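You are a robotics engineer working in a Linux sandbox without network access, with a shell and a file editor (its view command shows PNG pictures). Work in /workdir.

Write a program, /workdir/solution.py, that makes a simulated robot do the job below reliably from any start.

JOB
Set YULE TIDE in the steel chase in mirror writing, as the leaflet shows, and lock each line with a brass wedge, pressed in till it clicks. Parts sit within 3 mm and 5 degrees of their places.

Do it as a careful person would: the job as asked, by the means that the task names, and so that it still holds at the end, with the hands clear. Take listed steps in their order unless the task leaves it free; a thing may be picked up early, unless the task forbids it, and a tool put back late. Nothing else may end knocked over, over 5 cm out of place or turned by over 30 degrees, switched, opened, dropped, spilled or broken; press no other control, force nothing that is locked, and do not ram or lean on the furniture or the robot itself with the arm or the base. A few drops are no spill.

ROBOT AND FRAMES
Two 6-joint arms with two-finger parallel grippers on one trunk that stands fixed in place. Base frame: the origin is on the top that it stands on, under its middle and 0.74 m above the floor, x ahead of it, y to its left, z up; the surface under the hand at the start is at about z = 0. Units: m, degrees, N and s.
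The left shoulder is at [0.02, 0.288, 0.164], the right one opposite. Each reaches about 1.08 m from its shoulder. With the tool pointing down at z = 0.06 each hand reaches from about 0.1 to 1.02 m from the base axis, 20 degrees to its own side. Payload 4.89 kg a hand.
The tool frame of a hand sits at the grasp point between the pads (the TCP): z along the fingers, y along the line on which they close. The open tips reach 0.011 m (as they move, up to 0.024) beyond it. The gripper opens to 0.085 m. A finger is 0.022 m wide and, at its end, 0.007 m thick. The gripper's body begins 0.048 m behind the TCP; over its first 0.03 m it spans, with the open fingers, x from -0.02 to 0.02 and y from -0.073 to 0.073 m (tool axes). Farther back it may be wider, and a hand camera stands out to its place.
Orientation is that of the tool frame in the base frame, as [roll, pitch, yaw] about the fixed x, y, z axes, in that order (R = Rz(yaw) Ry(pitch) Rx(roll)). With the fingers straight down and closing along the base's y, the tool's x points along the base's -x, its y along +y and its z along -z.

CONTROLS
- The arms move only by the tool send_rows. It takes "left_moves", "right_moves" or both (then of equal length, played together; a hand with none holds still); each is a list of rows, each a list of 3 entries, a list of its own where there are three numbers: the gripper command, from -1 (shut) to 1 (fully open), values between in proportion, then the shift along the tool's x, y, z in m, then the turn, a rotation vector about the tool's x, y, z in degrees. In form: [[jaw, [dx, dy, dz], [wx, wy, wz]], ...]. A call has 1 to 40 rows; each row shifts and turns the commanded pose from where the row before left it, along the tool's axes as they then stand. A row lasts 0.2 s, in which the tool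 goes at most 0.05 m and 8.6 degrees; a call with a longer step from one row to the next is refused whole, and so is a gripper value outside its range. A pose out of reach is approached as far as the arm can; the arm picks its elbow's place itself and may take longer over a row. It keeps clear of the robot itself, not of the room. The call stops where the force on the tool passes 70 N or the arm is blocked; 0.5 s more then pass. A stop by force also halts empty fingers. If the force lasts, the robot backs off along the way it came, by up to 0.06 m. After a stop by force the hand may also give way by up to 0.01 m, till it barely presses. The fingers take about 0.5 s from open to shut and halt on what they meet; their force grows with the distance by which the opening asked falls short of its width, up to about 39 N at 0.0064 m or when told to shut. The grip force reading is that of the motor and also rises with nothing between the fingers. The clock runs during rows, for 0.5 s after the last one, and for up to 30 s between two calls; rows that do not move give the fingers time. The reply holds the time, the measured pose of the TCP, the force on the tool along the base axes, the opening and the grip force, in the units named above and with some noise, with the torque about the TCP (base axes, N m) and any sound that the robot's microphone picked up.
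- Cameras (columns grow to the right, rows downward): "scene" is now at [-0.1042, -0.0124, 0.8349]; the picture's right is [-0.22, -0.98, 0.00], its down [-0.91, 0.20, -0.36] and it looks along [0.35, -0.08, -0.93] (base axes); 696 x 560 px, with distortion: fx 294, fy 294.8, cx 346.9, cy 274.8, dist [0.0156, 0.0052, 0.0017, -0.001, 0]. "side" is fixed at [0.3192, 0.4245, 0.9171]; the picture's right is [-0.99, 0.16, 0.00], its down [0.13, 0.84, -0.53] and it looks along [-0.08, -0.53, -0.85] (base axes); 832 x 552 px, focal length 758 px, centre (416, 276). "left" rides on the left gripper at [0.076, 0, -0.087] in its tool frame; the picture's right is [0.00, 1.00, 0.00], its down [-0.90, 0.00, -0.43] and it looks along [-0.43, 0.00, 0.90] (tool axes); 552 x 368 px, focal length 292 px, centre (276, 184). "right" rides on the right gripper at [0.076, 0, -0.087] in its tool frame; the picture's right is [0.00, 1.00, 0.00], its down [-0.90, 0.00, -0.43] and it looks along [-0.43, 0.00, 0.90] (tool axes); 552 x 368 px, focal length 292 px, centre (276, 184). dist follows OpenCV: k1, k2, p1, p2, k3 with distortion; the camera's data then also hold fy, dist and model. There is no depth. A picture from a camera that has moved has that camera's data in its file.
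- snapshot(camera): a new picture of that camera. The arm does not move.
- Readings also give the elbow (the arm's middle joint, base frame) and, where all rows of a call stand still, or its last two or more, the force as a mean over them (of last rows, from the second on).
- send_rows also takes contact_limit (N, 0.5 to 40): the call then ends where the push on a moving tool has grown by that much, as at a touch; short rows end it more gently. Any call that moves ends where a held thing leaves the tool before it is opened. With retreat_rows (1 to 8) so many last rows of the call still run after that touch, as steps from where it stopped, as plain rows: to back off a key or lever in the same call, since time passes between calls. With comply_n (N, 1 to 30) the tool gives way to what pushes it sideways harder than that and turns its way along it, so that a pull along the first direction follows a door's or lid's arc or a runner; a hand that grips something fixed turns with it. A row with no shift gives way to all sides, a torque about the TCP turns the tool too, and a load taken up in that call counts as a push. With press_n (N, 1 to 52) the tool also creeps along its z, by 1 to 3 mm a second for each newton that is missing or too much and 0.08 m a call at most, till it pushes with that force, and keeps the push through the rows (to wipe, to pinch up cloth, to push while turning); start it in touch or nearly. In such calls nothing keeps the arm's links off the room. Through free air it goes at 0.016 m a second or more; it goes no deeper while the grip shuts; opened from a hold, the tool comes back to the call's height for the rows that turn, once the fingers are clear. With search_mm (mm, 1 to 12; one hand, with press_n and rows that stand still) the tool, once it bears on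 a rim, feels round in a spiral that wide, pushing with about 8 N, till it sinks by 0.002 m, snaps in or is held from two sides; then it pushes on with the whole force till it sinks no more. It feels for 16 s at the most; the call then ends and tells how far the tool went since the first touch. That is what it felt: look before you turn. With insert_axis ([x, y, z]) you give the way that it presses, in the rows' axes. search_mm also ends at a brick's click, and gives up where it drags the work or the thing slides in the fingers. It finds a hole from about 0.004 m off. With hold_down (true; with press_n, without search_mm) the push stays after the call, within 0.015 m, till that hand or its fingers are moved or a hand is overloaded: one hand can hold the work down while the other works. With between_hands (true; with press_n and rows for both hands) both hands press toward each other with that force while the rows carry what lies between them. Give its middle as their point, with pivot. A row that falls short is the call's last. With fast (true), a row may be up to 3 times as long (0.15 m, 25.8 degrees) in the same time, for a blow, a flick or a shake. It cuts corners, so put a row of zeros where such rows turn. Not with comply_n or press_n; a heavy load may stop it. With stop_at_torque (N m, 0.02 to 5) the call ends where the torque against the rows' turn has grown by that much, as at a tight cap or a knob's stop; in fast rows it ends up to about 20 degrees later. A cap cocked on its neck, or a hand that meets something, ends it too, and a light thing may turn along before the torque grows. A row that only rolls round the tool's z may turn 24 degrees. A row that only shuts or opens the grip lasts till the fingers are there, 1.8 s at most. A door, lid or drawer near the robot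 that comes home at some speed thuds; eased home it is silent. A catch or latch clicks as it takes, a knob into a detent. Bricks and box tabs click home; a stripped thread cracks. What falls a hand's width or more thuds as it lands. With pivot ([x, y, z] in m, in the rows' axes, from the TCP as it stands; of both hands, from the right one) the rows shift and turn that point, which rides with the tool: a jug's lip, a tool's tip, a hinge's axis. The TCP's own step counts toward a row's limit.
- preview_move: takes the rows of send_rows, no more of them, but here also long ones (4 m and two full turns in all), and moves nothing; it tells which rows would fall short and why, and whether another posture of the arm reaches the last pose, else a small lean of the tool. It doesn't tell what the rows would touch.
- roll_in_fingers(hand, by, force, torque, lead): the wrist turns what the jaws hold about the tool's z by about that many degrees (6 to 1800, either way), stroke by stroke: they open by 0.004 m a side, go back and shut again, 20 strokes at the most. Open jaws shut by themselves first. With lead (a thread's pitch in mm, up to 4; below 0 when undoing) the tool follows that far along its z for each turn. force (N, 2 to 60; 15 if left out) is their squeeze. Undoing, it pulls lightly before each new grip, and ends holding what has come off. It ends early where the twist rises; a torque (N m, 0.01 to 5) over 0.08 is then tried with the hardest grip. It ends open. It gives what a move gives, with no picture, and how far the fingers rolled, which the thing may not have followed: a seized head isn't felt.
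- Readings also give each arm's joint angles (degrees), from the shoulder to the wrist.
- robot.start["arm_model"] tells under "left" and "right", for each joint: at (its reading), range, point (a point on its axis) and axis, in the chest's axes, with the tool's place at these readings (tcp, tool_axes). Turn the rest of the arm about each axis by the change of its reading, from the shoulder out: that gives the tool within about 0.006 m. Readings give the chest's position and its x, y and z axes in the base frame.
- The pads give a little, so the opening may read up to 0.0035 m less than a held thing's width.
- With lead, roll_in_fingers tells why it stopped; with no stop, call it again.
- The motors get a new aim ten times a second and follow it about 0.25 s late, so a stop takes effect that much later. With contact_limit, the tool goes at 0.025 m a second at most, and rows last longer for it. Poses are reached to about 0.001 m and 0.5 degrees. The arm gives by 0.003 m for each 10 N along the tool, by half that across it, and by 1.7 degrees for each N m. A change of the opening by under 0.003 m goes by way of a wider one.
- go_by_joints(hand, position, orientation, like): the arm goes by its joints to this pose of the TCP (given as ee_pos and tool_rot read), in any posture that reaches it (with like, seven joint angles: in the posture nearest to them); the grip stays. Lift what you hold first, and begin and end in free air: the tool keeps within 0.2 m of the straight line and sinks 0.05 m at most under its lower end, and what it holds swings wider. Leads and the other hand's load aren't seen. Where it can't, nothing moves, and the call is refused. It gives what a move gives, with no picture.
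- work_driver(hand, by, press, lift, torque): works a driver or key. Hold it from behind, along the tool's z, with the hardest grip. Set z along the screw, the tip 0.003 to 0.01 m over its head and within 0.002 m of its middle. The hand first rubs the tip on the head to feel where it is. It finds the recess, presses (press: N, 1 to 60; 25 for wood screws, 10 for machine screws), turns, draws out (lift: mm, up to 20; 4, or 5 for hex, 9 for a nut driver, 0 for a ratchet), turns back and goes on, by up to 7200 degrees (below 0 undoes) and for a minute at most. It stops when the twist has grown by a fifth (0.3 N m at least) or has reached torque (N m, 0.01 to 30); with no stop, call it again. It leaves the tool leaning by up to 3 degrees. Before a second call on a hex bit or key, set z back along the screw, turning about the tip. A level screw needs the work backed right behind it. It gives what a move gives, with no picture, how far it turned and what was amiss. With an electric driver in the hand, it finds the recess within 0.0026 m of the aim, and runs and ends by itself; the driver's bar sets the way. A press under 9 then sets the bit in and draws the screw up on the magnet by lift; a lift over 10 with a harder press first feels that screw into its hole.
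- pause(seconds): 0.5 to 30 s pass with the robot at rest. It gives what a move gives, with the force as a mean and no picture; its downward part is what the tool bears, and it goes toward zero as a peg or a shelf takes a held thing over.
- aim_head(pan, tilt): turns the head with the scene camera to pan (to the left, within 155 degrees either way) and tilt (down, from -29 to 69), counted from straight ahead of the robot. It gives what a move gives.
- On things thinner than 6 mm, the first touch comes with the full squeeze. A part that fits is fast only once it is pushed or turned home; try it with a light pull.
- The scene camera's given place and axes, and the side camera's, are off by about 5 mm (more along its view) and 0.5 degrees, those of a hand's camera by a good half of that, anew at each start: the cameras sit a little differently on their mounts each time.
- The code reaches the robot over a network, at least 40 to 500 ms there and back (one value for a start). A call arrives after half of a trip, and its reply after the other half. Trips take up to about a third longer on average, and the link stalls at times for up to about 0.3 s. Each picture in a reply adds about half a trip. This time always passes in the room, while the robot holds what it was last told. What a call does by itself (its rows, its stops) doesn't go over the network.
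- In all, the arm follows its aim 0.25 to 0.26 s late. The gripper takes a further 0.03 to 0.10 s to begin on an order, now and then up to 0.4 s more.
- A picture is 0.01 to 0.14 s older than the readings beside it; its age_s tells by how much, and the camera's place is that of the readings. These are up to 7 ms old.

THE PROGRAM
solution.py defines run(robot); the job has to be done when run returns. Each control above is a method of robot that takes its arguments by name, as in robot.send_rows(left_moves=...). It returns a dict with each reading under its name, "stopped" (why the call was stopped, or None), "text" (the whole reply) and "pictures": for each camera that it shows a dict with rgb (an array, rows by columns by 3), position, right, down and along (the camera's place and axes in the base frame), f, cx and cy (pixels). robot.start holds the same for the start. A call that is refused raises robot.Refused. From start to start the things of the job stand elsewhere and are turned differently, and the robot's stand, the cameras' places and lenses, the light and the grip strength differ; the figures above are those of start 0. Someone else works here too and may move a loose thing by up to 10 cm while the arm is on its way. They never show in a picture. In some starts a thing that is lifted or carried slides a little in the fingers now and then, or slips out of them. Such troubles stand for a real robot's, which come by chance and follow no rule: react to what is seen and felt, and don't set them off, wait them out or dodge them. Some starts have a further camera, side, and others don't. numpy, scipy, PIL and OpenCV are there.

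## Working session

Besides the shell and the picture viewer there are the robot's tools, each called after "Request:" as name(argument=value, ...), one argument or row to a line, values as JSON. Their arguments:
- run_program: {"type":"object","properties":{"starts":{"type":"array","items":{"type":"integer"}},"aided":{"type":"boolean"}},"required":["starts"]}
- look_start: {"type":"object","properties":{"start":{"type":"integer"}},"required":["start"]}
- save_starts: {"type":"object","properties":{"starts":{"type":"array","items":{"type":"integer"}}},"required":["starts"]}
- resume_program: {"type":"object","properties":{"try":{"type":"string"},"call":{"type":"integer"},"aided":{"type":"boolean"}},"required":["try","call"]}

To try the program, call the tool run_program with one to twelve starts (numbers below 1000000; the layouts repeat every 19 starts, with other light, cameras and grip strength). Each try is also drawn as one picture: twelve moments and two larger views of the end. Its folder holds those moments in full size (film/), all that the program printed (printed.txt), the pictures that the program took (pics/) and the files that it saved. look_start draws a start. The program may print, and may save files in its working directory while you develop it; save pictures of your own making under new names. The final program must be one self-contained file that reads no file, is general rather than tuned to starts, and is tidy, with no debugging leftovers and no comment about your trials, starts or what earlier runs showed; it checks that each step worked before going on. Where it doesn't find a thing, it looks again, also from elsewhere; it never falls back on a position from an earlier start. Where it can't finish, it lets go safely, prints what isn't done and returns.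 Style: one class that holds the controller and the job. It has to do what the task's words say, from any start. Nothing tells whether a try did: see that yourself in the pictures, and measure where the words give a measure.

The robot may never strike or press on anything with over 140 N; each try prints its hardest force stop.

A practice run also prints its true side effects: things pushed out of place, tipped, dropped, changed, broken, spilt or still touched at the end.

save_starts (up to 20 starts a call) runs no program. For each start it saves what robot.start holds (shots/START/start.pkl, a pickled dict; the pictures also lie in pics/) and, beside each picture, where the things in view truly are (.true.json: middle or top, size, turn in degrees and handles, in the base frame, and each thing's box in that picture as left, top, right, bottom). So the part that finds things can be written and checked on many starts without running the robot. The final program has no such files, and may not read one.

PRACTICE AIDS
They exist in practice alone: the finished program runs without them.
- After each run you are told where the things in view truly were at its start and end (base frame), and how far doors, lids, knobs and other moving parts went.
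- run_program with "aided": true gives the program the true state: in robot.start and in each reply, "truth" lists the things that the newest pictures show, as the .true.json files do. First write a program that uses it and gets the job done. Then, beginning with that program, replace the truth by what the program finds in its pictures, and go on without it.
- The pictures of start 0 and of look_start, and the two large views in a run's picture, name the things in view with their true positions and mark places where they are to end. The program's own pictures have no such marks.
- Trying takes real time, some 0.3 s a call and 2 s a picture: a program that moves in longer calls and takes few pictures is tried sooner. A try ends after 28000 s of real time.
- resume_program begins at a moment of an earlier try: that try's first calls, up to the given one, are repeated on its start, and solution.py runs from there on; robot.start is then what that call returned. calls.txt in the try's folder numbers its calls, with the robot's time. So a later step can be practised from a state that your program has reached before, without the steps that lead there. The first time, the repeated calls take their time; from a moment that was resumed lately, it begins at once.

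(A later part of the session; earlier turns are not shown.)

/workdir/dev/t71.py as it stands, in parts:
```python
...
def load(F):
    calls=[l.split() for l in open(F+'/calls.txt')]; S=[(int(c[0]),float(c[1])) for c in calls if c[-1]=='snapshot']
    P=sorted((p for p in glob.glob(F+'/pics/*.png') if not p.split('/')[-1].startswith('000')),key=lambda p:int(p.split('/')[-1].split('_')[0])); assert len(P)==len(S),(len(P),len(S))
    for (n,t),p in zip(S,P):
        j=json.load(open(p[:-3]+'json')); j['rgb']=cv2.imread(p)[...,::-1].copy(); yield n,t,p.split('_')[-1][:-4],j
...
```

View /workdir/runs/033_start238/film.png

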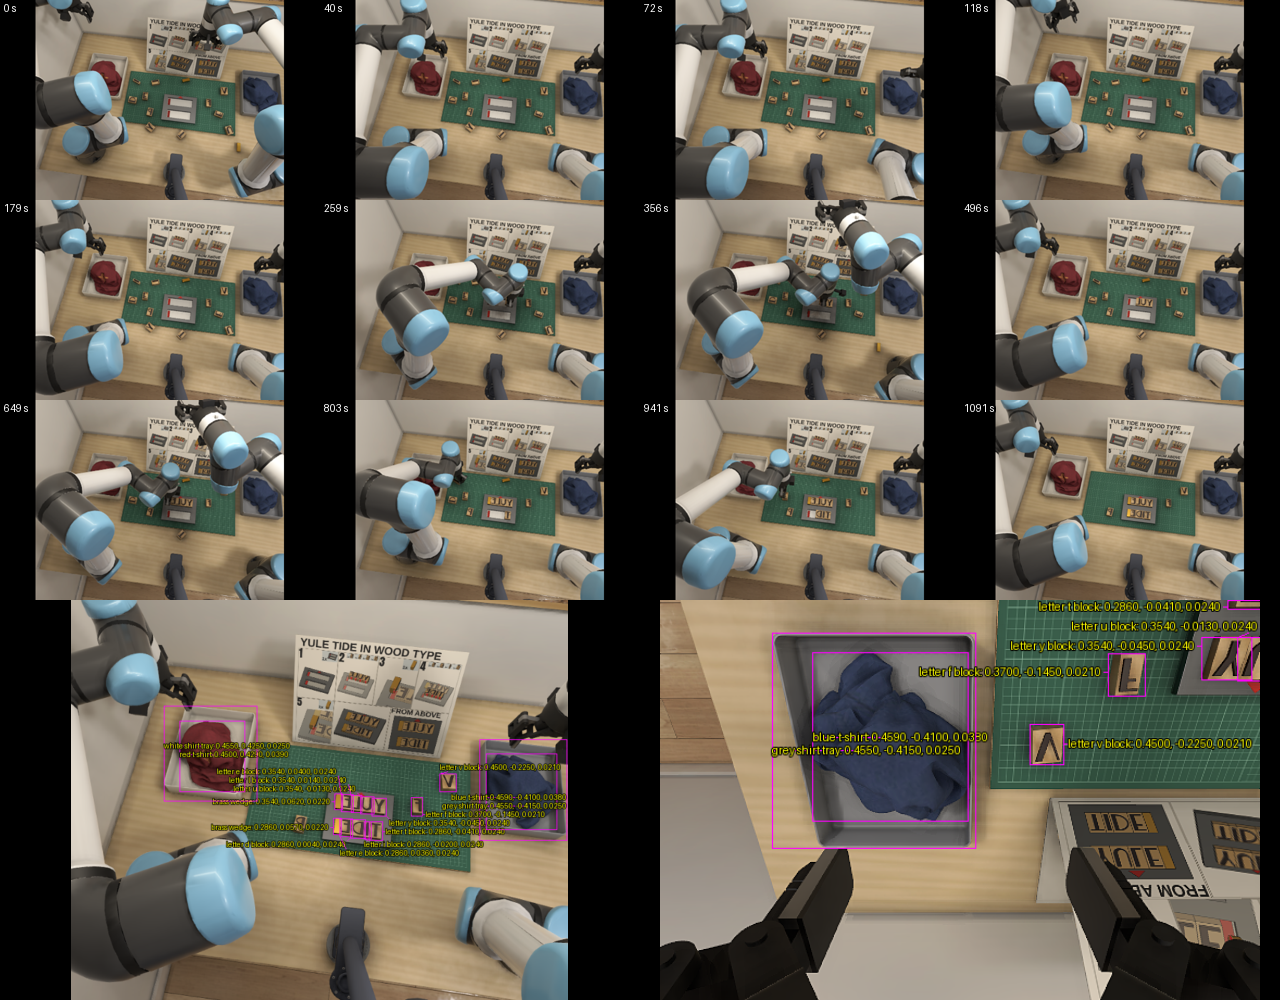

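```bash
cd /workdir/dev; export OMP_NUM_THREADS=1 OPENBLAS_NUM_THREADS=1; cat > t78.py <<'E'
from t71 import *
F=sys.argv[1]; P={n:(h,j) for n,t,h,j in load(F)}; out=''; last=0
for l in open(F+'/calls.txt'):
    c=l.split()
    if not c[0].isdigit(): continue
    n,t=int(c[0]),float(c[1])
    if int(sys.argv[2])<=n<=int(sys.argv[3]):
        if n in P: out+=' [%d %s %d,%d,%d] '%(n,P[n][0][0],*np.array(P[n][1]['position'])*100)
        elif c[3]=='send_rows': out+='S%.0f'%(t-last)+' '.join(c[4:])
        elif c[3]=='preview_move': out+='p'
    last=t
print(out)
E
python t78.py ../runs/033_start238 0 700
```

```text
S1pS3pS2pS2 [9 r 28,-11,40] pS2pS2 [15 l 28,12,41] pS1S4 [20 l 56,14,41] pS7 [24 l 52,42,40] pS3pS4 [30 r 56,-13,40] pS3 [34 r 52,-41,40] pS3 [38 r 64,-9,39] pS2 [42 r 61,-32,40] pS3 [46 r 44,-39,37] pS4 [50 r 30,-35,36] pS3 [54 r 45,-11,32] pS4 [58 r 42,-25,28] pS2 [62 r 21,-27,29] pS2S2S1 [68 r 16,-8,28] pS3 [72 r 40,-8,28] pS3pS6 [78 l 65,10,38] pS3 [82 l 60,43,41] pS2 [86 l 45,44,36] pS1S4S1 [92 l 30,36,37] pS3 [96 l 45,12,32] pS4 [100 l 42,26,29] pS2 [104 l 21,28,28] pS2 [108 l 17,9,28] pS3 [112 l 40,10,29] pS4 [116 l 32,0,21] pS4 [120 l 20,1,18] pS4 [124 l 32,-9,19] pS4pS4 [130 r 32,1,21] pS4 [134 r 21,0,18] pS4 [138 r 32,-9,19] pS4pS3 [144 l 20,14,18] pS2 [148 l 14,4,15] pS6 [152 l 25,23,15] S2pS4 [157 l 10,17,17] S3S2S2S1S4S2S2pS3 [168 l 35,3,20] S3S2S2S1S2S2S2S1S2S2S1S1S3S1S2S1pS2 [188 l 31,8,18] S1pS4pS3 [195 r 23,-25,19] pS4 [199 r 33,-21,15] pS5pppS3S3S3S1pS6 [212 l 20,-18,20] S3S1S2S1S4S2S2pS5 [223 l 35,-8,20] S3S1S2S1S2S1S2S1S2S1S1S1S4S1S2S1pS4pS3S3S3ppS4 [250 l 31,8,17] S1pS2 [255 l 45,15,19] pS6 [259 l 49,4,15] S2pS9S1 [265 l 52,17,20] S3S2S1S2S4S2S1pS8 [276 l 35,-5,20] S3S2S2S2S2S2S1S2S3S1S3S1S1S1pS4pS4 [296 r 31,8,17] S1pS3 [301 r 31,-19,18]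 pS2 [305 r 34,-9,15] pS4S1pS6 [312 l 23,-17,20] S3S2S1S4S2S1pS4 [322 l 35,-2,20] S3S2S1S1S2S1S2S1S3S1S3S1S1S1pS4pS4 [342 r 32,8,18] S1pS3 [347 r 19,-30,21] pS3S3S1pS3S2S1 [357 r 15,-30,17] pS1S3S3 [363 r 26,-30,14] pS5pS1ppS3S3S3S1pS6 [377 l 16,-22,18] S3S2S1S2S4S2S1pS4 [388 l 35,14,20] S3S2S1S2S2S2S2S2S1S1S1pS4pS4S4S3pS2pS4S3S2S2S1S3S1S1S1S2pS2 [422 l 18,2,18] pS4 [426 l 26,-8,14] S2pS3 [431 l 23,4,19] S3S2S2S1S4S2S2pS7 [442 l 28,-10,20] S3S2S1S1S2S1S2S1S3S1S3S1S2S1pS5pS4 [462 r 31,8,17] S1pS4pS3 [469 l 44,25,19] pS3 [473 l 40,15,15] S2pS3 [478 l 38,28,20] S3S2S2S1S4S2S1pS4 [489 l 28,-8,20] S3S1S2S1S2S1S2S1S3S1S3S1S1S1pS4pS4 [509 r 31,8,17] S1pS4pS3 [516 l 33,25,19] pS3 [520 l 32,14,15] S2pS3 [525 l 25,26,20] S3S2S1S2S4S2S1pS4 [536 l 28,-6,20] S3S1S2S2S2S2S3S1S4S1S1S1pS4pS4 [554 r 32,8,18] S1pS4pS3 [561 l 36,19,19] pS2 [565 l 25,18,15] S2pS4 [570 l 36,26,20] S3S1S4S2S1pS6 [579 l 28,-3,20] S3S2S1S1S2S1S2S1S2S2S1S1S3S1S2S1pS4pS4 [601 r 32,8,17] S1pS2 [606 r 48,-1,18] pS2 [610 r 44,9,15] S2pS4 [615 r 41,-3,19] S3S1S2S1S4S2S1pS3 [626 r 28,-1,20] S3S1S2S1S2S1S2S1S2S1S2S1pS1S3S1S3S1S2S1S2pS1 [651 r 32,-7,18] pS4pS4 [657 l 23,0,18] S1pS4pS1
```

```bash
cd /workdir && md5sum solution.py dev/sol_033.py dev/sol.py && wc -l solution.py && ls
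```

```text
b3180c10eda98fc46867fd64f7445c2c  solution.py
b3180c10eda98fc46867fd64f7445c2c  dev/sol_033.py
b3180c10eda98fc46867fd64f7445c2c  dev/sol.py
1582 solution.py
dev
pics
runs
shots
solution.py
start0
tmp
```

Request:
run_program(
  starts=[248,249,250,251,252,253,254,255,256,257],
)

```text
start 248: the program ran to its end; ended at 1097 s after 667 calls; force stops 0; side effects: none; picture: runs/034_start248/film.png
truly, at the start (base frame, m): letter y block middle [0.443, 0.052, 0.021], turned 94.0 degrees; letter u block middle [0.127, -0.086, 0.012], turned -178.0 degrees; letter l block middle [0.225, 0.346, 0.021], turned 142.0 degrees; letter e block middle [0.29, -0.022, 0.021], turned 1.0 degrees; letter t block middle [0.152, 0.007, 0.012], turned 41.0 degrees; letter i block middle [0.328, 0.215, 0.021], turned -91.0 degrees; letter d block middle [0.184, 0.192, 0.012], turned 112.0 degrees; letter e block middle [0.464, 0.145, 0.021], turned -115.0 degrees; brass wedge middle [0.282, -0.131, 0.019], turned 91.0 degrees; brass wedge middle [0.2, 0.078, 0.015], turned -120.0 degrees; type leaflet middle [0.625, 0.105, 0.133], turned -90.0 degrees; red t-shirt middle [0.45, 0.529, 0.039]; letter f block middle [0.37, -0.045, 0.021], turned -87.0 degrees; white shirt tray middle [0.455, 0.525, 0.025], turned -90.0 degrees; letter v block middle [0.45, -0.125, 0.021], turned -85.0 degrees; type project board middle [0.365, 0.105, 0.005], turned -90.0 degrees
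truly, at the end (base frame, m): letter y block middle [0.354, 0.055, 0.024], turned -90.0 degrees; letter u block middle [0.354, 0.087, 0.024], turned -90.0 degrees; letter l block middle [0.354, 0.114, 0.024], turned -90.0 degrees; letter e block middle [0.286, 0.135, 0.024], turned -89.0 degrees; letter t block middle [0.286, 0.059, 0.024], turned -90.0 degrees; letter i block middle [0.286, 0.081, 0.024], turned -90.0 degrees; letter d block middle [0.286, 0.104, 0.024], turned -90.0 degrees; letter e block middle [0.354, 0.14, 0.024], turned -90.0 degrees; brass wedge middle [0.286, 0.158, 0.022], turned 90.0 degrees; brass wedge middle [0.354, 0.163, 0.022], turned 90.0 degrees; blue t-shirt middle [0.459, -0.31, 0.038]; red t-shirt middle [0.45, 0.529, 0.039]; grey shirt tray middle [0.455, -0.315, 0.025], turned -90.0 degrees; white shirt tray middle [0.455, 0.525, 0.025], turned -90.0 degrees; letter v block middle [0.45, -0.125, 0.021], turned -85.0 degrees; letter p block middle [0.28, 0.255, 0.021], turned -96.0 degrees
Setback: the wedge is not where it was.
Both lines are set and locked.

start 249: the program ran to its end; ended at 1063 s after 784 calls; force stops 0; side effects: none; picture: runs/034_start249/film.png
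truly, at the start (base frame, m): letter y block middle [0.15, -0.042, 0.012], turned 95.0 degrees; letter u block middle [0.432, -0.06, 0.021], turned 52.0 degrees; letter l block middle [0.358, 0.266, 0.021], turned 96.0 degrees; letter e block middle [0.472, 0.179, 0.021], turned 84.0 degrees; letter t block middle [0.279, -0.264, 0.021], turned 66.0 degrees; letter i block middle [0.195, 0.176, 0.007], turned 21.0 degrees; letter d block middle [0.258, 0.305, 0.02], turned -166.0 degrees; letter e block middle [0.346, 0.193, 0.021], turned 2.0 degrees; brass wedge middle [0.486, -0.013, 0.019], turned 171.0 degrees; brass wedge middle [0.243, -0.187, 0.019], turned -110.0 degrees; type leaflet middle [0.625, 0.005, 0.133], turned -90.0 degrees; red t-shirt middle [0.45, 0.429, 0.039]; letter v block middle [0.45, -0.225, 0.021], turned -85.0 degrees; white shirt tray middle [0.455, 0.425, 0.025], turned -90.0 degrees; letter f block middle [0.37, -0.145, 0.021], turned -87.0 degrees; type project board middle [0.365, 0.005, 0.005], turned -90.0 degrees
truly, at the end (base frame, m): letter y block middle [0.354, -0.045, 0.024], turned -90.0 degrees; letter u block middle [0.354, -0.013, 0.024], turned -90.0 degrees; letter l block middle [0.354, 0.014, 0.024], turned -90.0 degrees; letter e block middle [0.286, 0.035, 0.024], turned -90.0 degrees; letter t block middle [0.286, -0.041, 0.024], turned -90.0 degrees; letter i block middle [0.286, -0.02, 0.024], turned 90.0 degrees; letter d block middle [0.286, 0.004, 0.024], turned -90.0 degrees; letter e block middle [0.354, 0.04, 0.024], turned -90.0 degrees; brass wedge middle [0.286, 0.057, 0.022], turned 90.0 degrees; brass wedge middle [0.354, 0.062, 0.022], turned -90.0 degrees; red t-shirt middle [0.45,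 0.429, 0.039]; blue t-shirt middle [0.459, -0.41, 0.038]; white shirt tray middle [0.455, 0.425, 0.025], turned -90.0 degrees; grey shirt tray middle [0.455, -0.415, 0.025], turned -90.0 degrees; letter v block middle [0.45, -0.225, 0.021], turned -85.0 degrees; letter f block middle [0.37, -0.145, 0.021], turned -87.0 degrees
Setback: the fingers missed the Y.
Both lines are set and locked.

start 250: the program ran to its end; ended at 1423 s after 931 calls; force stops 0; side effects: none; picture: runs/034_start250/film.png
truly, at the start (base frame, m): letter y block middle [0.206, 0.263, 0.018], turned 178.0 degrees; letter u block middle [0.467, -0.088, 0.021], turned 47.0 degrees; letter l block middle [0.294, 0.293, 0.021], turned -52.0 degrees; letter e block middle [0.482, 0.012, 0.021], turned 52.0 degrees; letter t block middle [0.183, -0.11, 0.012], turned 179.0 degrees; letter i block middle [0.202, 0.138, 0.017], turned -132.0 degrees; letter d block middle [0.411, 0.201, 0.021], turned -112.0 degrees; letter e block middle [0.559, 0.265, 0.012], turned -10.0 degrees; brass wedge middle [0.21, 0.02, 0.017], turned 94.0 degrees; brass wedge middle [0.269, -0.271, 0.019], turned -37.0 degrees; red t-shirt middle [0.45, 0.429, 0.039]; steel type chase middle [0.32, 0.005, 0.016], turned -90.0 degrees; type project board middle [0.365, 0.005, 0.005], turned -90.0 degrees; white shirt tray middle [0.455, 0.425, 0.025], turned -90.0 degrees; type leaflet middle [0.625, 0.005, 0.133], turned -90.0 degrees; letter p block middle [0.28, 0.155, 0.021], turned -96.0 degrees
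truly, at the end (base frame, m): letter y block middle [0.355, -0.045, 0.024], turned -90.0 degrees; letter u block middle [0.354, -0.013, 0.024], turned -90.0 degrees; letter l block middle [0.354, 0.014, 0.024], turned -90.0 degrees; letter e block middle [0.355, 0.04, 0.024], turned -90.0 degrees; letter t block middle [0.287, -0.041, 0.024], turned -90.0 degrees; letter i block middle [0.286, -0.02, 0.024], turned 90.0 degrees; letter d block middle [0.287, 0.004, 0.024], turned -90.0 degrees; letter e block middle [0.287, 0.035, 0.024], turned -90.0 degrees; brass wedge middle [0.286, 0.057, 0.022], turned 90.0 degrees; brass wedge middle [0.354, 0.062, 0.022], turned 90.0 degrees; red t-shirt middle [0.45, 0.429, 0.039]; blue t-shirt middle [0.459, -0.41, 0.038]; white shirt tray middle [0.455, 0.425, 0.025], turned -90.0 degrees; grey shirt tray middle [0.455, -0.415, 0.025], turned -90.0 degrees; letter v block middle [0.45, -0.225, 0.021], turned -85.0 degrees; letter f block middle [0.37, -0.145, 0.021], turned -87.0 degrees
Setback: the E slipped out of the fingers.
Setback: the E slipped out of the fingers.
Both lines are set and locked.

start 251: the program ran to its end; ended at 1216 s after 887 calls; force stops 0; side effects: none; picture: runs/034_start251/film.png
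truly, at the start (base frame, m): letter y block middle [0.244, 0.228, 0.021], turned -108.0 degrees; letter u block middle [0.161, -0.123, 0.021], turned -63.0 degrees; letter l block middle [0.116, -0.017, 0.021], turned -22.0 degrees; letter e block middle [0.374, 0.089, 0.021], turned -25.0 degrees; letter t block middle [0.094, -0.201, 0.012], turned 5.0 degrees; letter i block middle [0.107, 0.041, 0.018], turned 104.0 degrees; letter d block middle [0.422, 0.28, 0.019], turned 65.0 degrees; letter e block middle [0.356, 0.177, 0.021], turned -120.0 degrees; brass wedge middle [0.106, -0.105, 0.01], turned 3.0 degrees; brass wedge middle [0.325, -0.304, 0.008], turned -90.0 degrees; type leaflet middle [0.525, 0.005, 0.133], turned -90.0 degrees; red t-shirt middle [0.35, 0.429, 0.039]; letter v block middle [0.35, -0.225, 0.021], turned -85.0 degrees; white shirt tray middle [0.355, 0.425, 0.025], turned -90.0 degrees; letter f block middle [0.27, -0.145, 0.021], turned -87.0 degrees; blue t-shirt middle [0.359, -0.41, 0.038]
truly, at the end (base frame, m): letter y block middle [0.254, -0.045, 0.024], turned -90.0 degrees; letter u block middle [0.255, -0.013, 0.024], turned -90.0 degrees; letter l block middle [0.254, 0.014, 0.024], turned -90.0 degrees; letter e block middle [0.186, 0.035, 0.024], turned -90.0 degrees; letter t block middle [0.187, -0.041, 0.024], turned -90.0 degrees; letter i block middle [0.186, -0.019, 0.024], turned 90.0 degrees; letter d block middle [0.186, 0.005, 0.024], turned -90.0 degrees; letter e block middle [0.255, 0.04, 0.024], turned -90.0 degrees; brass wedge middle [0.254, 0.062, 0.022], turned 89.0 degrees; brass wedge middle [0.186, 0.057, 0.022], turned -90.0 degrees; red t-shirt middle [0.35, 0.429, 0.039]; blue t-shirt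 middle [0.359, -0.41, 0.038]; white shirt tray middle [0.355, 0.425, 0.025], turned -90.0 degrees; grey shirt tray middle [0.355, -0.416, 0.025], turned -90.0 degrees; letter v block middle [0.35, -0.225, 0.021], turned -85.0 degrees; letter f block middle [0.27, -0.145, 0.021], turned -87.0 degrees
Both lines are set and locked.

start 252: the program ran to its end; ended at 1140 s after 688 calls; force stops 0; side effects: none; picture: runs/034_start252/film.png
truly, at the start (base frame, m): letter y block middle [0.182, 0.126, 0.012], turned 82.0 degrees; letter u block middle [0.225, -0.187, 0.021], turned 73.0 degrees; letter l block middle [0.183, 0.177, 0.012], turned -61.0 degrees; letter e block middle [0.273, -0.271, 0.012], turned -116.0 degrees; letter t block middle [0.303, -0.066, 0.021], turned -99.0 degrees; letter i block middle [0.439, 0.063, 0.021], turned 17.0 degrees; letter d block middle [0.435, 0.146, 0.021], turned -98.0 degrees; letter e block middle [0.246, 0.374, 0.012], turned 54.0 degrees; brass wedge middle [0.496, -0.019, 0.019], turned -149.0 degrees; brass wedge middle [0.179, 0.004, 0.01], turned 104.0 degrees; red t-shirt middle [0.45, 0.479, 0.039]; type leaflet middle [0.625, 0.055, 0.133], turned -90.0 degrees; white shirt tray middle [0.455, 0.475, 0.025], turned -90.0 degrees; letter v block middle [0.45, -0.175, 0.021], turned -85.0 degrees; letter f block middle [0.37, -0.095, 0.021], turned -87.0 degrees; letter p block middle [0.28, 0.205, 0.021], turned -96.0 degrees
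truly, at the end (base frame, m): letter y block middle [0.354, 0.005, 0.024], turned -90.0 degrees; letter u block middle [0.354, 0.037, 0.024], turned -90.0 degrees; letter l block middle [0.354, 0.064, 0.024], turned -90.0 degrees; letter e block middle [0.286, 0.085, 0.024], turned -90.0 degrees; letter t block middle [0.286, 0.009, 0.024], turned -90.0 degrees; letter i block middle [0.286, 0.03, 0.024], turned -90.0 degrees; letter d block middle [0.286, 0.054, 0.024], turned -90.0 degrees; letter e block middle [0.354, 0.09, 0.024], turned -90.0 degrees; brass wedge middle [0.286, 0.107, 0.022], turned 90.0 degrees; brass wedge middle [0.354, 0.112, 0.022], turned 90.0 degrees; red t-shirt middle [0.45, 0.479, 0.039]; blue t-shirt middle [0.459, -0.36, 0.038]; white shirt tray middle [0.455, 0.475, 0.025], turned -90.0 degrees; grey shirt tray middle [0.455, -0.365, 0.025], turned -90.0 degrees; letter v block middle [0.45, -0.175, 0.021], turned -85.0 degrees; letter f block middle [0.37, -0.095, 0.021], turned -87.0 degrees
Both lines are set and locked.

start 253: the program ran to its end; ended at 1019 s after 793 calls; force stops 0; side effects: none; picture: runs/034_start253/film.png
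truly, at the start (base frame, m): letter y block middle [0.503, 0.332, 0.021], turned -175.0 degrees; letter u block middle [0.126, -0.081, 0.012], turned -29.0 degrees; letter l block middle [0.182, 0.132, 0.012], turned -20.0 degrees; letter e block middle [0.488, 0.058, 0.021], turned -153.0 degrees; letter t block middle [0.126, -0.153, 0.012], turned -101.0 degrees; letter i block middle [0.216, 0.032, 0.021], turned -175.0 degrees; letter d block middle [0.455, 0.213, 0.021], turned -82.0 degrees; letter e block middle [0.462, 0.269, 0.021], turned -2.0 degrees; brass wedge middle [0.427, 0.064, 0.019], turned 102.0 degrees; brass wedge middle [0.335, -0.171, 0.019], turned -73.0 degrees; type leaflet middle [0.625, 0.055, 0.133], turned -90.0 degrees; letter v block middle [0.45, -0.175, 0.021], turned -85.0 degrees; red t-shirt middle [0.45, 0.479, 0.039]; letter f block middle [0.37, -0.095, 0.021], turned -87.0 degrees; white shirt tray middle [0.455, 0.475, 0.025], turned -90.0 degrees; type project board middle [0.365, 0.055, 0.005], turned -90.0 degrees
truly, at the end (base frame, m): letter y block middle [0.354, 0.005, 0.024], turned -90.0 degrees; letter u block middle [0.354, 0.037, 0.024], turned -90.0 degrees; letter l block middle [0.354, 0.064, 0.024], turned -90.0 degrees; letter e block middle [0.354, 0.09, 0.024], turned -90.0 degrees; letter t block middle [0.286, 0.009, 0.024], turned -90.0 degrees; letter i block middle [0.286, 0.03, 0.024], turned 90.0 degrees; letter d block middle [0.286, 0.054, 0.024], turned -90.0 degrees; letter e block middle [0.286, 0.085, 0.024], turned -90.0 degrees; brass wedge middle [0.354, 0.112, 0.022], turned 90.0 degrees; brass wedge middle [0.286, 0.107, 0.022], turned -90.0 degrees; red t-shirt middle [0.45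, 0.479, 0.039]; blue t-shirt middle [0.459, -0.36, 0.038]; white shirt tray middle [0.455, 0.475, 0.025], turned -90.0 degrees; grey shirt tray middle [0.455, -0.365, 0.025], turned -90.0 degrees; letter v block middle [0.45, -0.175, 0.021], turned -85.0 degrees; letter p block middle [0.28, 0.205, 0.021], turned -96.0 degrees
Setback: the fingers missed the E.
Both lines are set and locked.

start 254: the program ran to its end; ended at 1923 s after 1320 calls; force stops 0; side effects: none; picture: runs/034_start254/film.png
truly, at the start (base frame, m): letter y block middle [0.268, 0.208, 0.021], turned 87.0 degrees; letter u block middle [0.275, -0.369, 0.012], turned 157.0 degrees; letter l block middle [0.203, 0.029, 0.018], turned -48.0 degrees; letter e block middle [0.496, 0.025, 0.021], turned -170.0 degrees; letter t block middle [0.189, 0.162, 0.015], turned 138.0 degrees; letter i block middle [0.332, 0.214, 0.021], turned 95.0 degrees; letter d block middle [0.424, 0.184, 0.021], turned 2.0 degrees; letter e block middle [0.188, 0.262, 0.014], turned -143.0 degrees; brass wedge middle [0.352, -0.258, 0.019], turned 55.0 degrees; brass wedge middle [0.184, -0.1, 0.01], turned 164.0 degrees; type leaflet middle [0.633, -0.007, 0.133], turned -90.0 degrees; letter v block middle [0.45, -0.225, 0.021], turned -85.0 degrees; red t-shirt middle [0.45, 0.429, 0.039]; letter f block middle [0.37, -0.145, 0.021], turned -87.0 degrees; white shirt tray middle [0.455, 0.425, 0.025], turned -90.0 degrees; type project board middle [0.365, 0.005, 0.005], turned -90.0 degrees
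truly, at the end (base frame, m): letter y block middle [0.354, -0.045, 0.024], turned -90.0 degrees; letter u block middle [0.354, -0.013, 0.024], turned -90.0 degrees; letter l block middle [0.354, 0.014, 0.024], turned -90.0 degrees; letter e block middle [0.354, 0.04, 0.024], turned -90.0 degrees; letter t block middle [0.286, -0.041, 0.024], turned -90.0 degrees; letter i block middle [0.286, -0.02, 0.024], turned 90.0 degrees; letter d block middle [0.286, 0.004, 0.024], turned -90.0 degrees; letter e block middle [0.286, 0.034, 0.024], turned -90.0 degrees; brass wedge middle [0.354, 0.062, 0.022], turned 90.0 degrees; brass wedge middle [0.286, 0.057, 0.022], turned -90.0 degrees; red t-shirt middle [0.45, 0.429, 0.039]; blue t-shirt middle [0.459, -0.41, 0.038]; white shirt tray middle [0.455, 0.425, 0.025], turned -90.0 degrees; grey shirt tray middle [0.455, -0.415, 0.025], turned -90.0 degrees; letter v block middle [0.45, -0.225, 0.021], turned -85.0 degrees; letter f block middle [0.37, -0.145, 0.021], turned -87.0 degrees
Setback: the D slipped out of the fingers.
Setback: the E slipped out of the fingers.
Setback: the E slipped out of the fingers.
Setback: the E slipped out of the fingers.
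Both lines are set and locked.

start 255: the program ran to its end; ended at 1080 s after 724 calls; force stops 0; side effects: none; picture: runs/034_start255/film.png
truly, at the start (base frame, m): letter y block middle [0.434, -0.05, 0.021], turned -83.0 degrees; letter u block middle [0.24, -0.314, 0.021], turned -159.0 degrees; letter l block middle [0.197, -0.167, 0.012], turned -166.0 degrees; letter e block middle [0.428, -0.225, 0.021], turned 173.0 degrees; letter t block middle [0.207, 0.053, 0.018], turned -98.0 degrees; letter i block middle [0.468, 0.143, 0.021], turned 160.0 degrees; letter d block middle [0.203, 0.151, 0.018], turned -30.0 degrees; letter e block middle [0.392, 0.146, 0.021], turned 79.0 degrees; brass wedge middle [0.444, -0.13, 0.019], turned -26.0 degrees; brass wedge middle [0.217, -0.409, 0.008], turned 83.0 degrees; type leaflet middle [0.625, -0.095, 0.133], turned -90.0 degrees; blue t-shirt middle [0.459, -0.509, 0.038]; letter v block middle [0.45, -0.325, 0.021], turned -85.0 degrees; grey shirt tray middle [0.455, -0.515, 0.025], turned -90.0 degrees; red t-shirt middle [0.45, 0.329, 0.039]; white shirt tray middle [0.455, 0.325, 0.025], turned -90.0 degrees
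truly, at the end (base frame, m): letter y block middle [0.354, -0.145, 0.024], turned -90.0 degrees; letter u block middle [0.354, -0.113, 0.024], turned -90.0 degrees; letter l block middle [0.355, -0.086, 0.024], turned -90.0 degrees; letter e block middle [0.286, -0.064, 0.024], turned -90.0 degrees; letter t block middle [0.286, -0.141, 0.024], turned -90.0 degrees; letter i block middle [0.287, -0.119, 0.024], turned -90.0 degrees; letter d block middle [0.287, -0.095, 0.024], turned -90.0 degrees; letter e block middle [0.354, -0.06, 0.024], turned -90.0 degrees; brass wedge middle [0.286, -0.042, 0.022], turned -90.0 degrees; brass wedge middle [0.354, -0.037, 0.022], turned 90.0 degrees; red t-shirt middle [0.45, 0.329, 0.039]; blue t-shirt middle [0.459, -0.509, 0.038]; white shirt tray middle [0.455, 0.325, 0.025], turned -90.0 degrees; grey shirt tray middle [0.455, -0.515, 0.025], turned -90.0 degrees; letter v block middle [0.45, -0.325, 0.021], turned -85.0 degrees; letter f block middle [0.37, -0.245, 0.021], turned -87.0 degrees
Both lines are set and locked.

start 256: the program ran to its end; ended at 1182 s after 810 calls; force stops 0; side effects: none; picture: runs/034_start256/film.png
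truly, at the start (base frame, m): letter y block middle [0.434, -0.028, 0.021], turned 16.0 degrees; letter u block middle [0.41, -0.14, 0.021], turned -134.0 degrees; letter l block middle [0.153, -0.016, 0.018], turned -110.0 degrees; letter e block middle [0.415, -0.195, 0.021], turned -95.0 degrees; letter t block middle [0.142, -0.174, 0.012], turned -21.0 degrees; letter i block middle [0.151, 0.213, 0.012], turned 13.0 degrees; letter d block middle [0.432, 0.12, 0.021], turned 85.0 degrees; letter e block middle [0.167, 0.122, 0.021], turned -167.0 degrees; brass wedge middle [0.159, -0.267, 0.017], turned -60.0 degrees; brass wedge middle [0.309, -0.352, 0.008], turned 90.0 degrees; type leaflet middle [0.578, -0.033, 0.133], turned -90.0 degrees; blue t-shirt middle [0.409, -0.46, 0.038]; letter v block middle [0.4, -0.275, 0.021], turned -85.0 degrees; grey shirt tray middle [0.405, -0.466, 0.025], turned -90.0 degrees; letter f block middle [0.32, -0.195, 0.021], turned -87.0 degrees; type project board middle [0.315, -0.045, 0.005], turned -90.0 degrees
truly, at the end (base frame, m): letter y block middle [0.304, -0.095, 0.024], turned -90.0 degrees; letter u block middle [0.304, -0.063, 0.024], turned -90.0 degrees; letter l block middle [0.304, -0.036, 0.024], turned -90.0 degrees; letter e block middle [0.236, -0.015, 0.024], turned -90.0 degrees; letter t block middle [0.236, -0.091, 0.024], turned -90.0 degrees; letter i block middle [0.236, -0.069, 0.024], turned -90.0 degrees; letter d block middle [0.236, -0.046, 0.024], turned -90.0 degrees; letter e block middle [0.304, -0.01, 0.024], turned -90.0 degrees; brass wedge middle [0.236, 0.008, 0.022], turned -90.0 degrees; brass wedge middle [0.304, 0.013, 0.022], turned 90.0 degrees; red t-shirt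 middle [0.4, 0.379, 0.039]; blue t-shirt middle [0.409, -0.46, 0.038]; white shirt tray middle [0.405, 0.375, 0.025], turned -90.0 degrees; grey shirt tray middle [0.405, -0.466, 0.025], turned -90.0 degrees; letter v block middle [0.4, -0.275, 0.021], turned -85.0 degrees; letter f block middle [0.32, -0.195, 0.021], turned -87.0 degrees
Setback: the wedge is not where it was.
Both lines are set and locked.

start 257: the program ran to its end; ended at 1174 s after 743 calls; force stops 0; side effects: none; picture: runs/034_start257/film.png
truly, at the start (base frame, m): letter y block middle [0.202, 0.142, 0.017], turned -34.0 degrees; letter u block middle [0.237, -0.254, 0.021], turned 111.0 degrees; letter l block middle [0.453, 0.15, 0.021], turned 19.0 degrees; letter e block middle [0.314, -0.2, 0.021], turned 163.0 degrees; letter t block middle [0.184, -0.019, 0.012], turned 50.0 degrees; letter i block middle [0.445, 0.254, 0.021], turned 156.0 degrees; letter d block middle [0.334, 0.256, 0.021], turned 177.0 degrees; letter e block middle [0.365, 0.193, 0.021], turned 92.0 degrees; brass wedge middle [0.488, -0.015, 0.019], turned -160.0 degrees; brass wedge middle [0.16, -0.304, 0.01], turned 89.0 degrees; type leaflet middle [0.625, 0.005, 0.133], turned -90.0 degrees; red t-shirt middle [0.45, 0.429, 0.039]; white shirt tray middle [0.455, 0.425, 0.025], turned -90.0 degrees; letter v block middle [0.45, -0.225, 0.021], turned -85.0 degrees; letter f block middle [0.37, -0.145, 0.021], turned -87.0 degrees; type project board middle [0.365, 0.005, 0.005], turned -90.0 degrees
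truly, at the end (base frame, m): letter y block middle [0.354, -0.045, 0.024], turned -90.0 degrees; letter u block middle [0.354, -0.013, 0.024], turned -90.0 degrees; letter l block middle [0.354, 0.015, 0.024], turned -90.0 degrees; letter e block middle [0.353, 0.041, 0.024], turned -90.0 degrees; letter t block middle [0.286, -0.041, 0.024], turned -90.0 degrees; letter i block middle [0.286, -0.019, 0.024], turned -90.0 degrees; letter d block middle [0.286, 0.004, 0.024], turned -90.0 degrees; letter e block middle [0.286, 0.035, 0.024], turned -90.0 degrees; brass wedge middle [0.286, 0.058, 0.022], turned -90.0 degrees; brass wedge middle [0.354, 0.063, 0.022], turned 90.0 degrees; red t-shirt middle [0.45, 0.429, 0.039]; blue t-shirt middle [0.459, -0.41, 0.038]; white shirt tray middle [0.455, 0.425, 0.025], turned -90.0 degrees; grey shirt tray middle [0.455, -0.415, 0.025], turned -90.0 degrees; letter v block middle [0.45, -0.225, 0.021], turned -85.0 degrees; letter f block middle [0.37, -0.145, 0.021], turned -87.0 degrees
Both lines are set and locked.
```

```bash
cd /workdir && ls runs/034_start254 && for s in 248 249 250 251 252 253 254 255 256 257; do echo "== $s"; cat runs/034_start$s/printed.txt | tail -8; grep -ci click runs/034_start$s/calls.txt; done; head -5 runs/034_start254/calls.txt; md5sum solution.py
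```

```text
calls.txt
film
film.png
pics
printed.txt
solution.py
== 248
Setback: the wedge is not where it was.
Both lines are set and locked.
0
== 249
Setback: the fingers missed the Y.
Both lines are set and locked.
0
== 250
Setback: the E slipped out of the fingers.
Setback: the E slipped out of the fingers.
Both lines are set and locked.
0
== 251
Both lines are set and locked.
0
== 252
Both lines are set and locked.
0
== 253
Setback: the fingers missed the E.
Both lines are set and locked.
0
== 254
Setback: the D slipped out of the fingers.
Setback: the E slipped out of the fingers.
Setback: the E slipped out of the fingers.
Setback: the E slipped out of the fingers.
Both lines are set and locked.
0
== 255
Both lines are set and locked.
0
== 256
Setback: the wedge is not where it was.
Both lines are set and locked.
0
== 257
Both lines are set and locked.
0
1 0.1 s preview_move
2 2.4 s send_rows
3 2.6 s preview_move
4 4.7 s send_rows
5 5.0 s preview_move
b3180c10eda98fc46867fd64f7445c2c  solution.py
```

View /workdir/runs/034_start254/film.png

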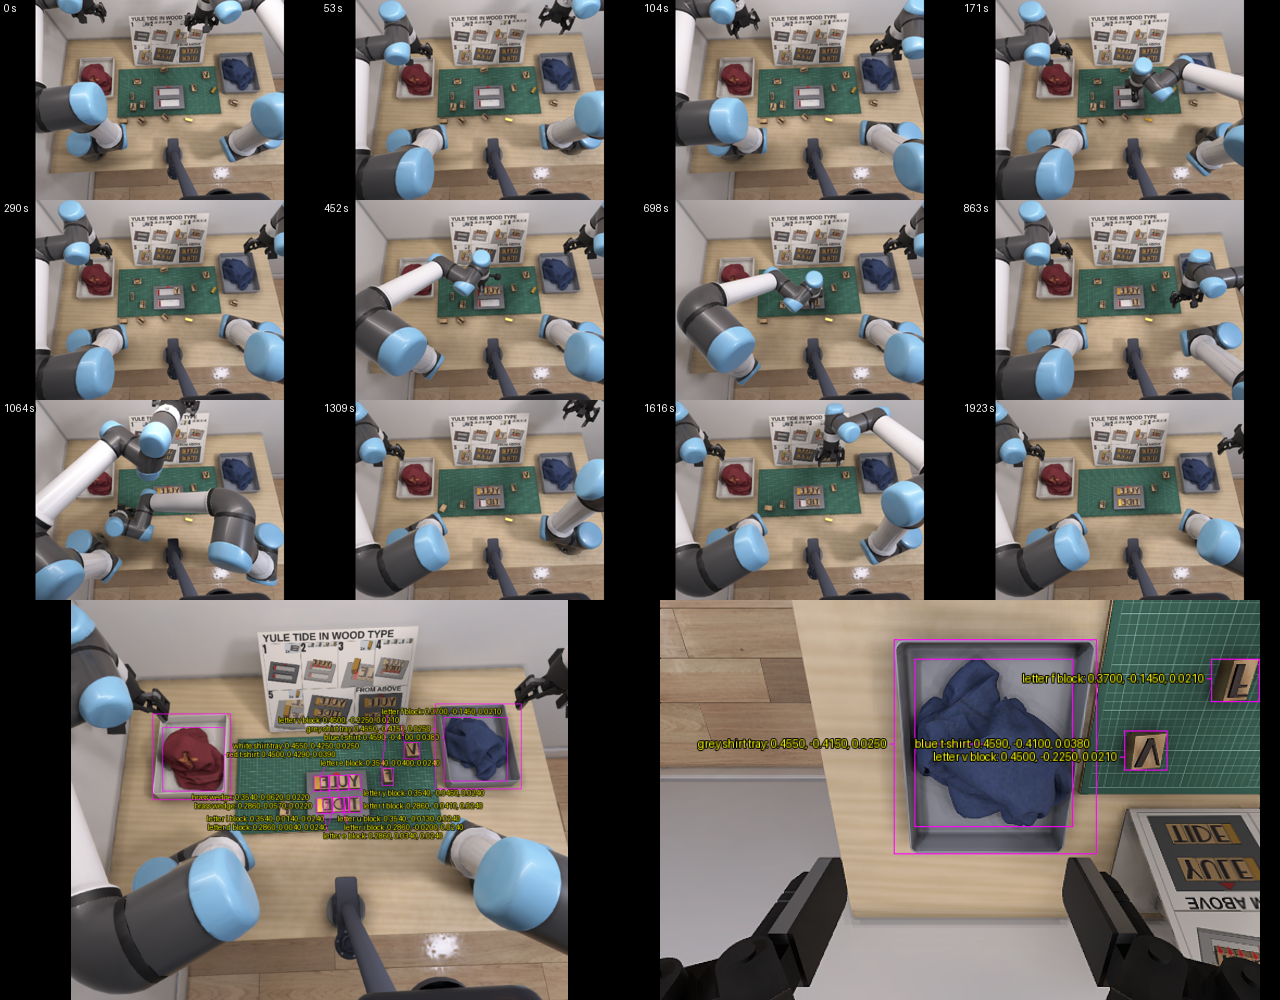

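View /workdir/runs/034_start250/film.png

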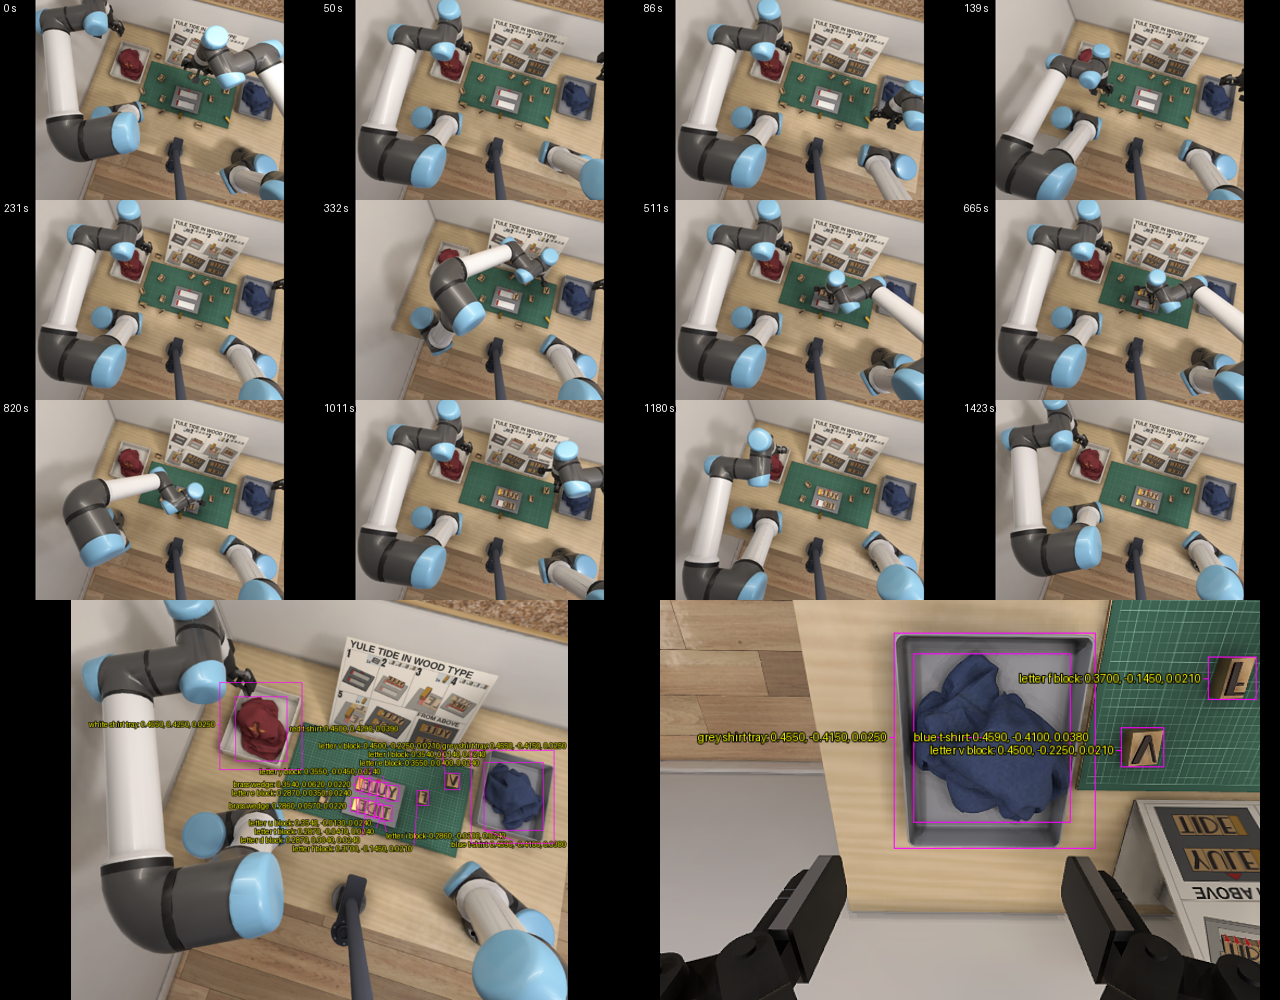

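```bash
cd /workdir && cat > tmp/chk034.py <<'E'
import numpy as np
# order: Y U L E1 w1 | T I D E2 w2   (x, y, z in mm, yaw)
D={
248:((320,105),[(354,55,24,-90),(354,87,24,-90),(354,114,24,-90),(354,140,24,-90),(354,163,22,90),(286,59,24,-90),(286,81,24,-90),(286,104,24,-90),(286,135,24,-89),(286,158,22,90)]),
249:((320,5),[(354,-45,24,-90),(354,-13,24,-90),(354,14,24,-90),(354,40,24,-90),(354,62,22,-90),(286,-41,24,-90),(286,-20,24,90),(286,4,24,-90),(286,35,24,-90),(286,57,22,90)]),
250:((320,5),[(355,-45,24,-90),(354,-13,24,-90),(354,14,24,-90),(355,40,24,-90),(354,62,22,90),(287,-41,24,-90),(286,-20,24,90),(287,4,24,-90),(287,35,24,-90),(286,57,22,90)]),
251:((220,5),[(254,-45,24,-90),(255,-13,24,-90),(254,14,24,-90),(255,40,24,-90),(254,62,22,89),(187,-41,24,-90),(186,-19,24,90),(186,5,24,-90),(186,35,24,-90),(186,57,22,-90)]),
252:((320,55),[(354,5,24,-90),(354,37,24,-90),(354,64,24,-90),(354,90,24,-90),(354,112,22,90),(286,9,24,-90),(286,30,24,-90),(286,54,24,-90),(286,85,24,-90),(286,107,22,90)]),
253:((320,55),[(354,5,24,-90),(354,37,24,-90),(354,64,24,-90),(354,90,24,-90),(354,112,22,90),(286,9,24,-90),(286,30,24,90),(286,54,24,-90),(286,85,24,-90),(286,107,22,-90)]),
254:((320,5),[(354,-45,24,-90),(354,-13,24,-90),(354,14,24,-90),(354,40,24,-90),(354,62,22,90),(286,-41,24,-90),(286,-20,24,90),(286,4,24,-90),(286,34,24,-90),(286,57,22,-90)]),
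255:((320,-95),[(354,-145,24,-90),(354,-113,24,-90),(355,-86,24,-90),(354,-60,24,-90),(354,-37,22,90),(286,-141,24,-90),(287,-119,24,-90),(287,-95,24,-90),(286,-64,24,-90),(286,-42,22,-90)]),
256:((270,-45),[(304,-95,24,-90),(304,-63,24,-90),(304,-36,24,-90),(304,-10,24,-90),(304,13,22,90),(236,-91,24,-90),(236,-69,24,-90),(236,-46,24,-90),(236,-15,24,-90),(236,8,22,-90)]),
257:((320,5),[(354,-45,24,-90),(354,-13,24,-90),(354,15,24,-90),(353,41,24,-90),(354,63,22,90),(286,-41,24,-90),(286,-19,24,-90),(286,4,24,-90),(286,35,24,-90),(286,58,22,-90)]),
}
nom=[(34,y,z) for y,z in zip((-50,-18,9,35,57),(24,24,24,24,22))]+[(-34,y,z) for y,z in zip((-46,-24,-1,30,52),(24,24,24,24,22))]
for s,((cx,cy),P) in D.items():
    e=[np.linalg.norm(np.array(p[:3])-(cx+n[0],cy+n[1],n[2])) for p,n in zip(P,nom)]
    a=[abs(abs(p[3])-90) if i in(4,6,9) else abs(p[3]+90) for i,p in enumerate(P)]
    print(s,'worst %.1f mm, %d deg'%(max(e),max(a)))
E
python3 tmp/chk034.py; grep -n -i "click" solution.py; grep -n -E "open\(|truth|imwrite|np\.save|pickle|^class |^def |^import|^from" solution.py
```

```text
248 worst 1.0 mm, 1 deg
249 worst 1.0 mm, 0 deg
250 worst 1.0 mm, 0 deg
251 worst 1.0 mm, 1 deg
252 worst 1.0 mm, 0 deg
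253 worst 1.0 mm, 0 deg
254 worst 1.0 mm, 0 deg
255 worst 1.4 mm, 0 deg
256 worst 1.0 mm, 0 deg
257 worst 1.4 mm, 0 deg
915:        self.held, self.clicked = None, False
949:        """Takes in new readings, and notices a wedge's click and the loss of a held part."""
951:        for sound in re.findall(r"\b(?:snap|click|pop)\b", " ".join(re.findall("heard:.*", reply["text"]))):
952:            self.clicked = sound != "pop"
1468:            if offset()[2] > 0.0055 and not self.clicked:
1473:        if offset()[2] > 0.006 and not self.clicked:
1487:        if it has not clicked."""
1503:                if self.clicked:
1506:        locked, self.clicked = self.clicked, False
3:import re
4:from itertools import islice, product
5:from types import SimpleNamespace
7:import cv2
8:import numpy as np
9:from numpy.linalg import inv, norm
10:from scipy.optimize import least_squares
11:from scipy.spatial.transform import Rotation
19:def unit(v):
23:def dot(a, b):
27:def grid(*axes):
32:def shift(offset):
40:def turn(axis, degrees=1.0):
49:def frame(x, y, z, origin=(0, 0, 0)):
55:def swing(a, b):
61:def rotation_of(pose):
65:def tilt_of(pose):
70:def difference(a, b):
75:def place(pose, points):
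80:def place_balls(pose, balls):
86:def pointing_down(yaw, pitch=0.0):
91:def glide(start, goal, step=0.03, long_way=False):
105:def box_distance(points, pose, half):
111:def rod_balls(rods, count=6):
118:def rod_gap(balls, rods):
139:def tip_reach(opening):
144:def finger_balls(opening):
155:def hand_balls(opening):
166:def arm_shape(hand, tools):
199:def robot_balls(tools, openings, eye):
236:def rectangle(left, right, low, high):
240:def prism(outline, bottom, top, weights, spacing=3.5, pose=np.eye(4)):
261:def make_shapes():
291:def make_slots(middle, half, names):
302:def make_part(name, pose):
307:def boxes_of(things):
312:def distance_from(things, points):
316:def likenesses(name):
321:def corners_of(name):
326:def depth_below(name, pose):
346:def blur(image, sigma):
350:def ramp(values, low, high):
354:def white_balance(rgb):
366:def project(view, points):
372:def make_view(picture, hand, mount, gains, balls):
388:def colours(rgb, gains):
408:def slopes(image):
412:def depths_of(things, patch):
426:def patches(views, centre, radius, known=(), pitch=0.0007, most=None):
454:def edge_maps(patch, colour, spread=0):
471:def outlines(name, poses, patch):
500:def response(edges, maps, offsets):
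507:def scan(name, poses, shifts, seen, most):
519:def nudge(poses, steps):
526:def refine(name, starts, seen, doubt, windows=(4, 3, 3, 2, 2, 1.5, 1.5)):
553:def is_on_edge(fit):
558:def face_the_ink(fit, seen):
580:def ground_point(view, pixels, height):
586:def square(reach, step):
592:def find_chase(views, last_seen):
607:def calibrate(views, chase):
641:def disc(radius):
645:def closed(mask, radius):
649:def without_specks(mask, least):
654:def on_map(view, image, height):
663:def slant(view):
668:def expanse(mask, view):
673:def map_room(views, chase):
706:def room_distance(room, points):
714:def wall_distance(room, points):
718:def likely_spots(views, room, chase, type_set):
738:def supports(spot, mat, chase, type_set):
756:def recognise(spot, seen, supports, names, attitudes):
778:def best_of(fits):
785:def find_parts(views, room, chase, type_set, wanted):
821:def lean_of(tools):
825:def gripping_balls(width, opening):
832:def backed_off(tools):
838:def setting_grasps(name):
846:def shifting_grasps(name, axis):
859:def touching_poses(part):
867:def resting_costs(name, grasps, balls):
878:def tightness(gaps, ample):
901:class Typesetter:
1581:def run(robot):
```

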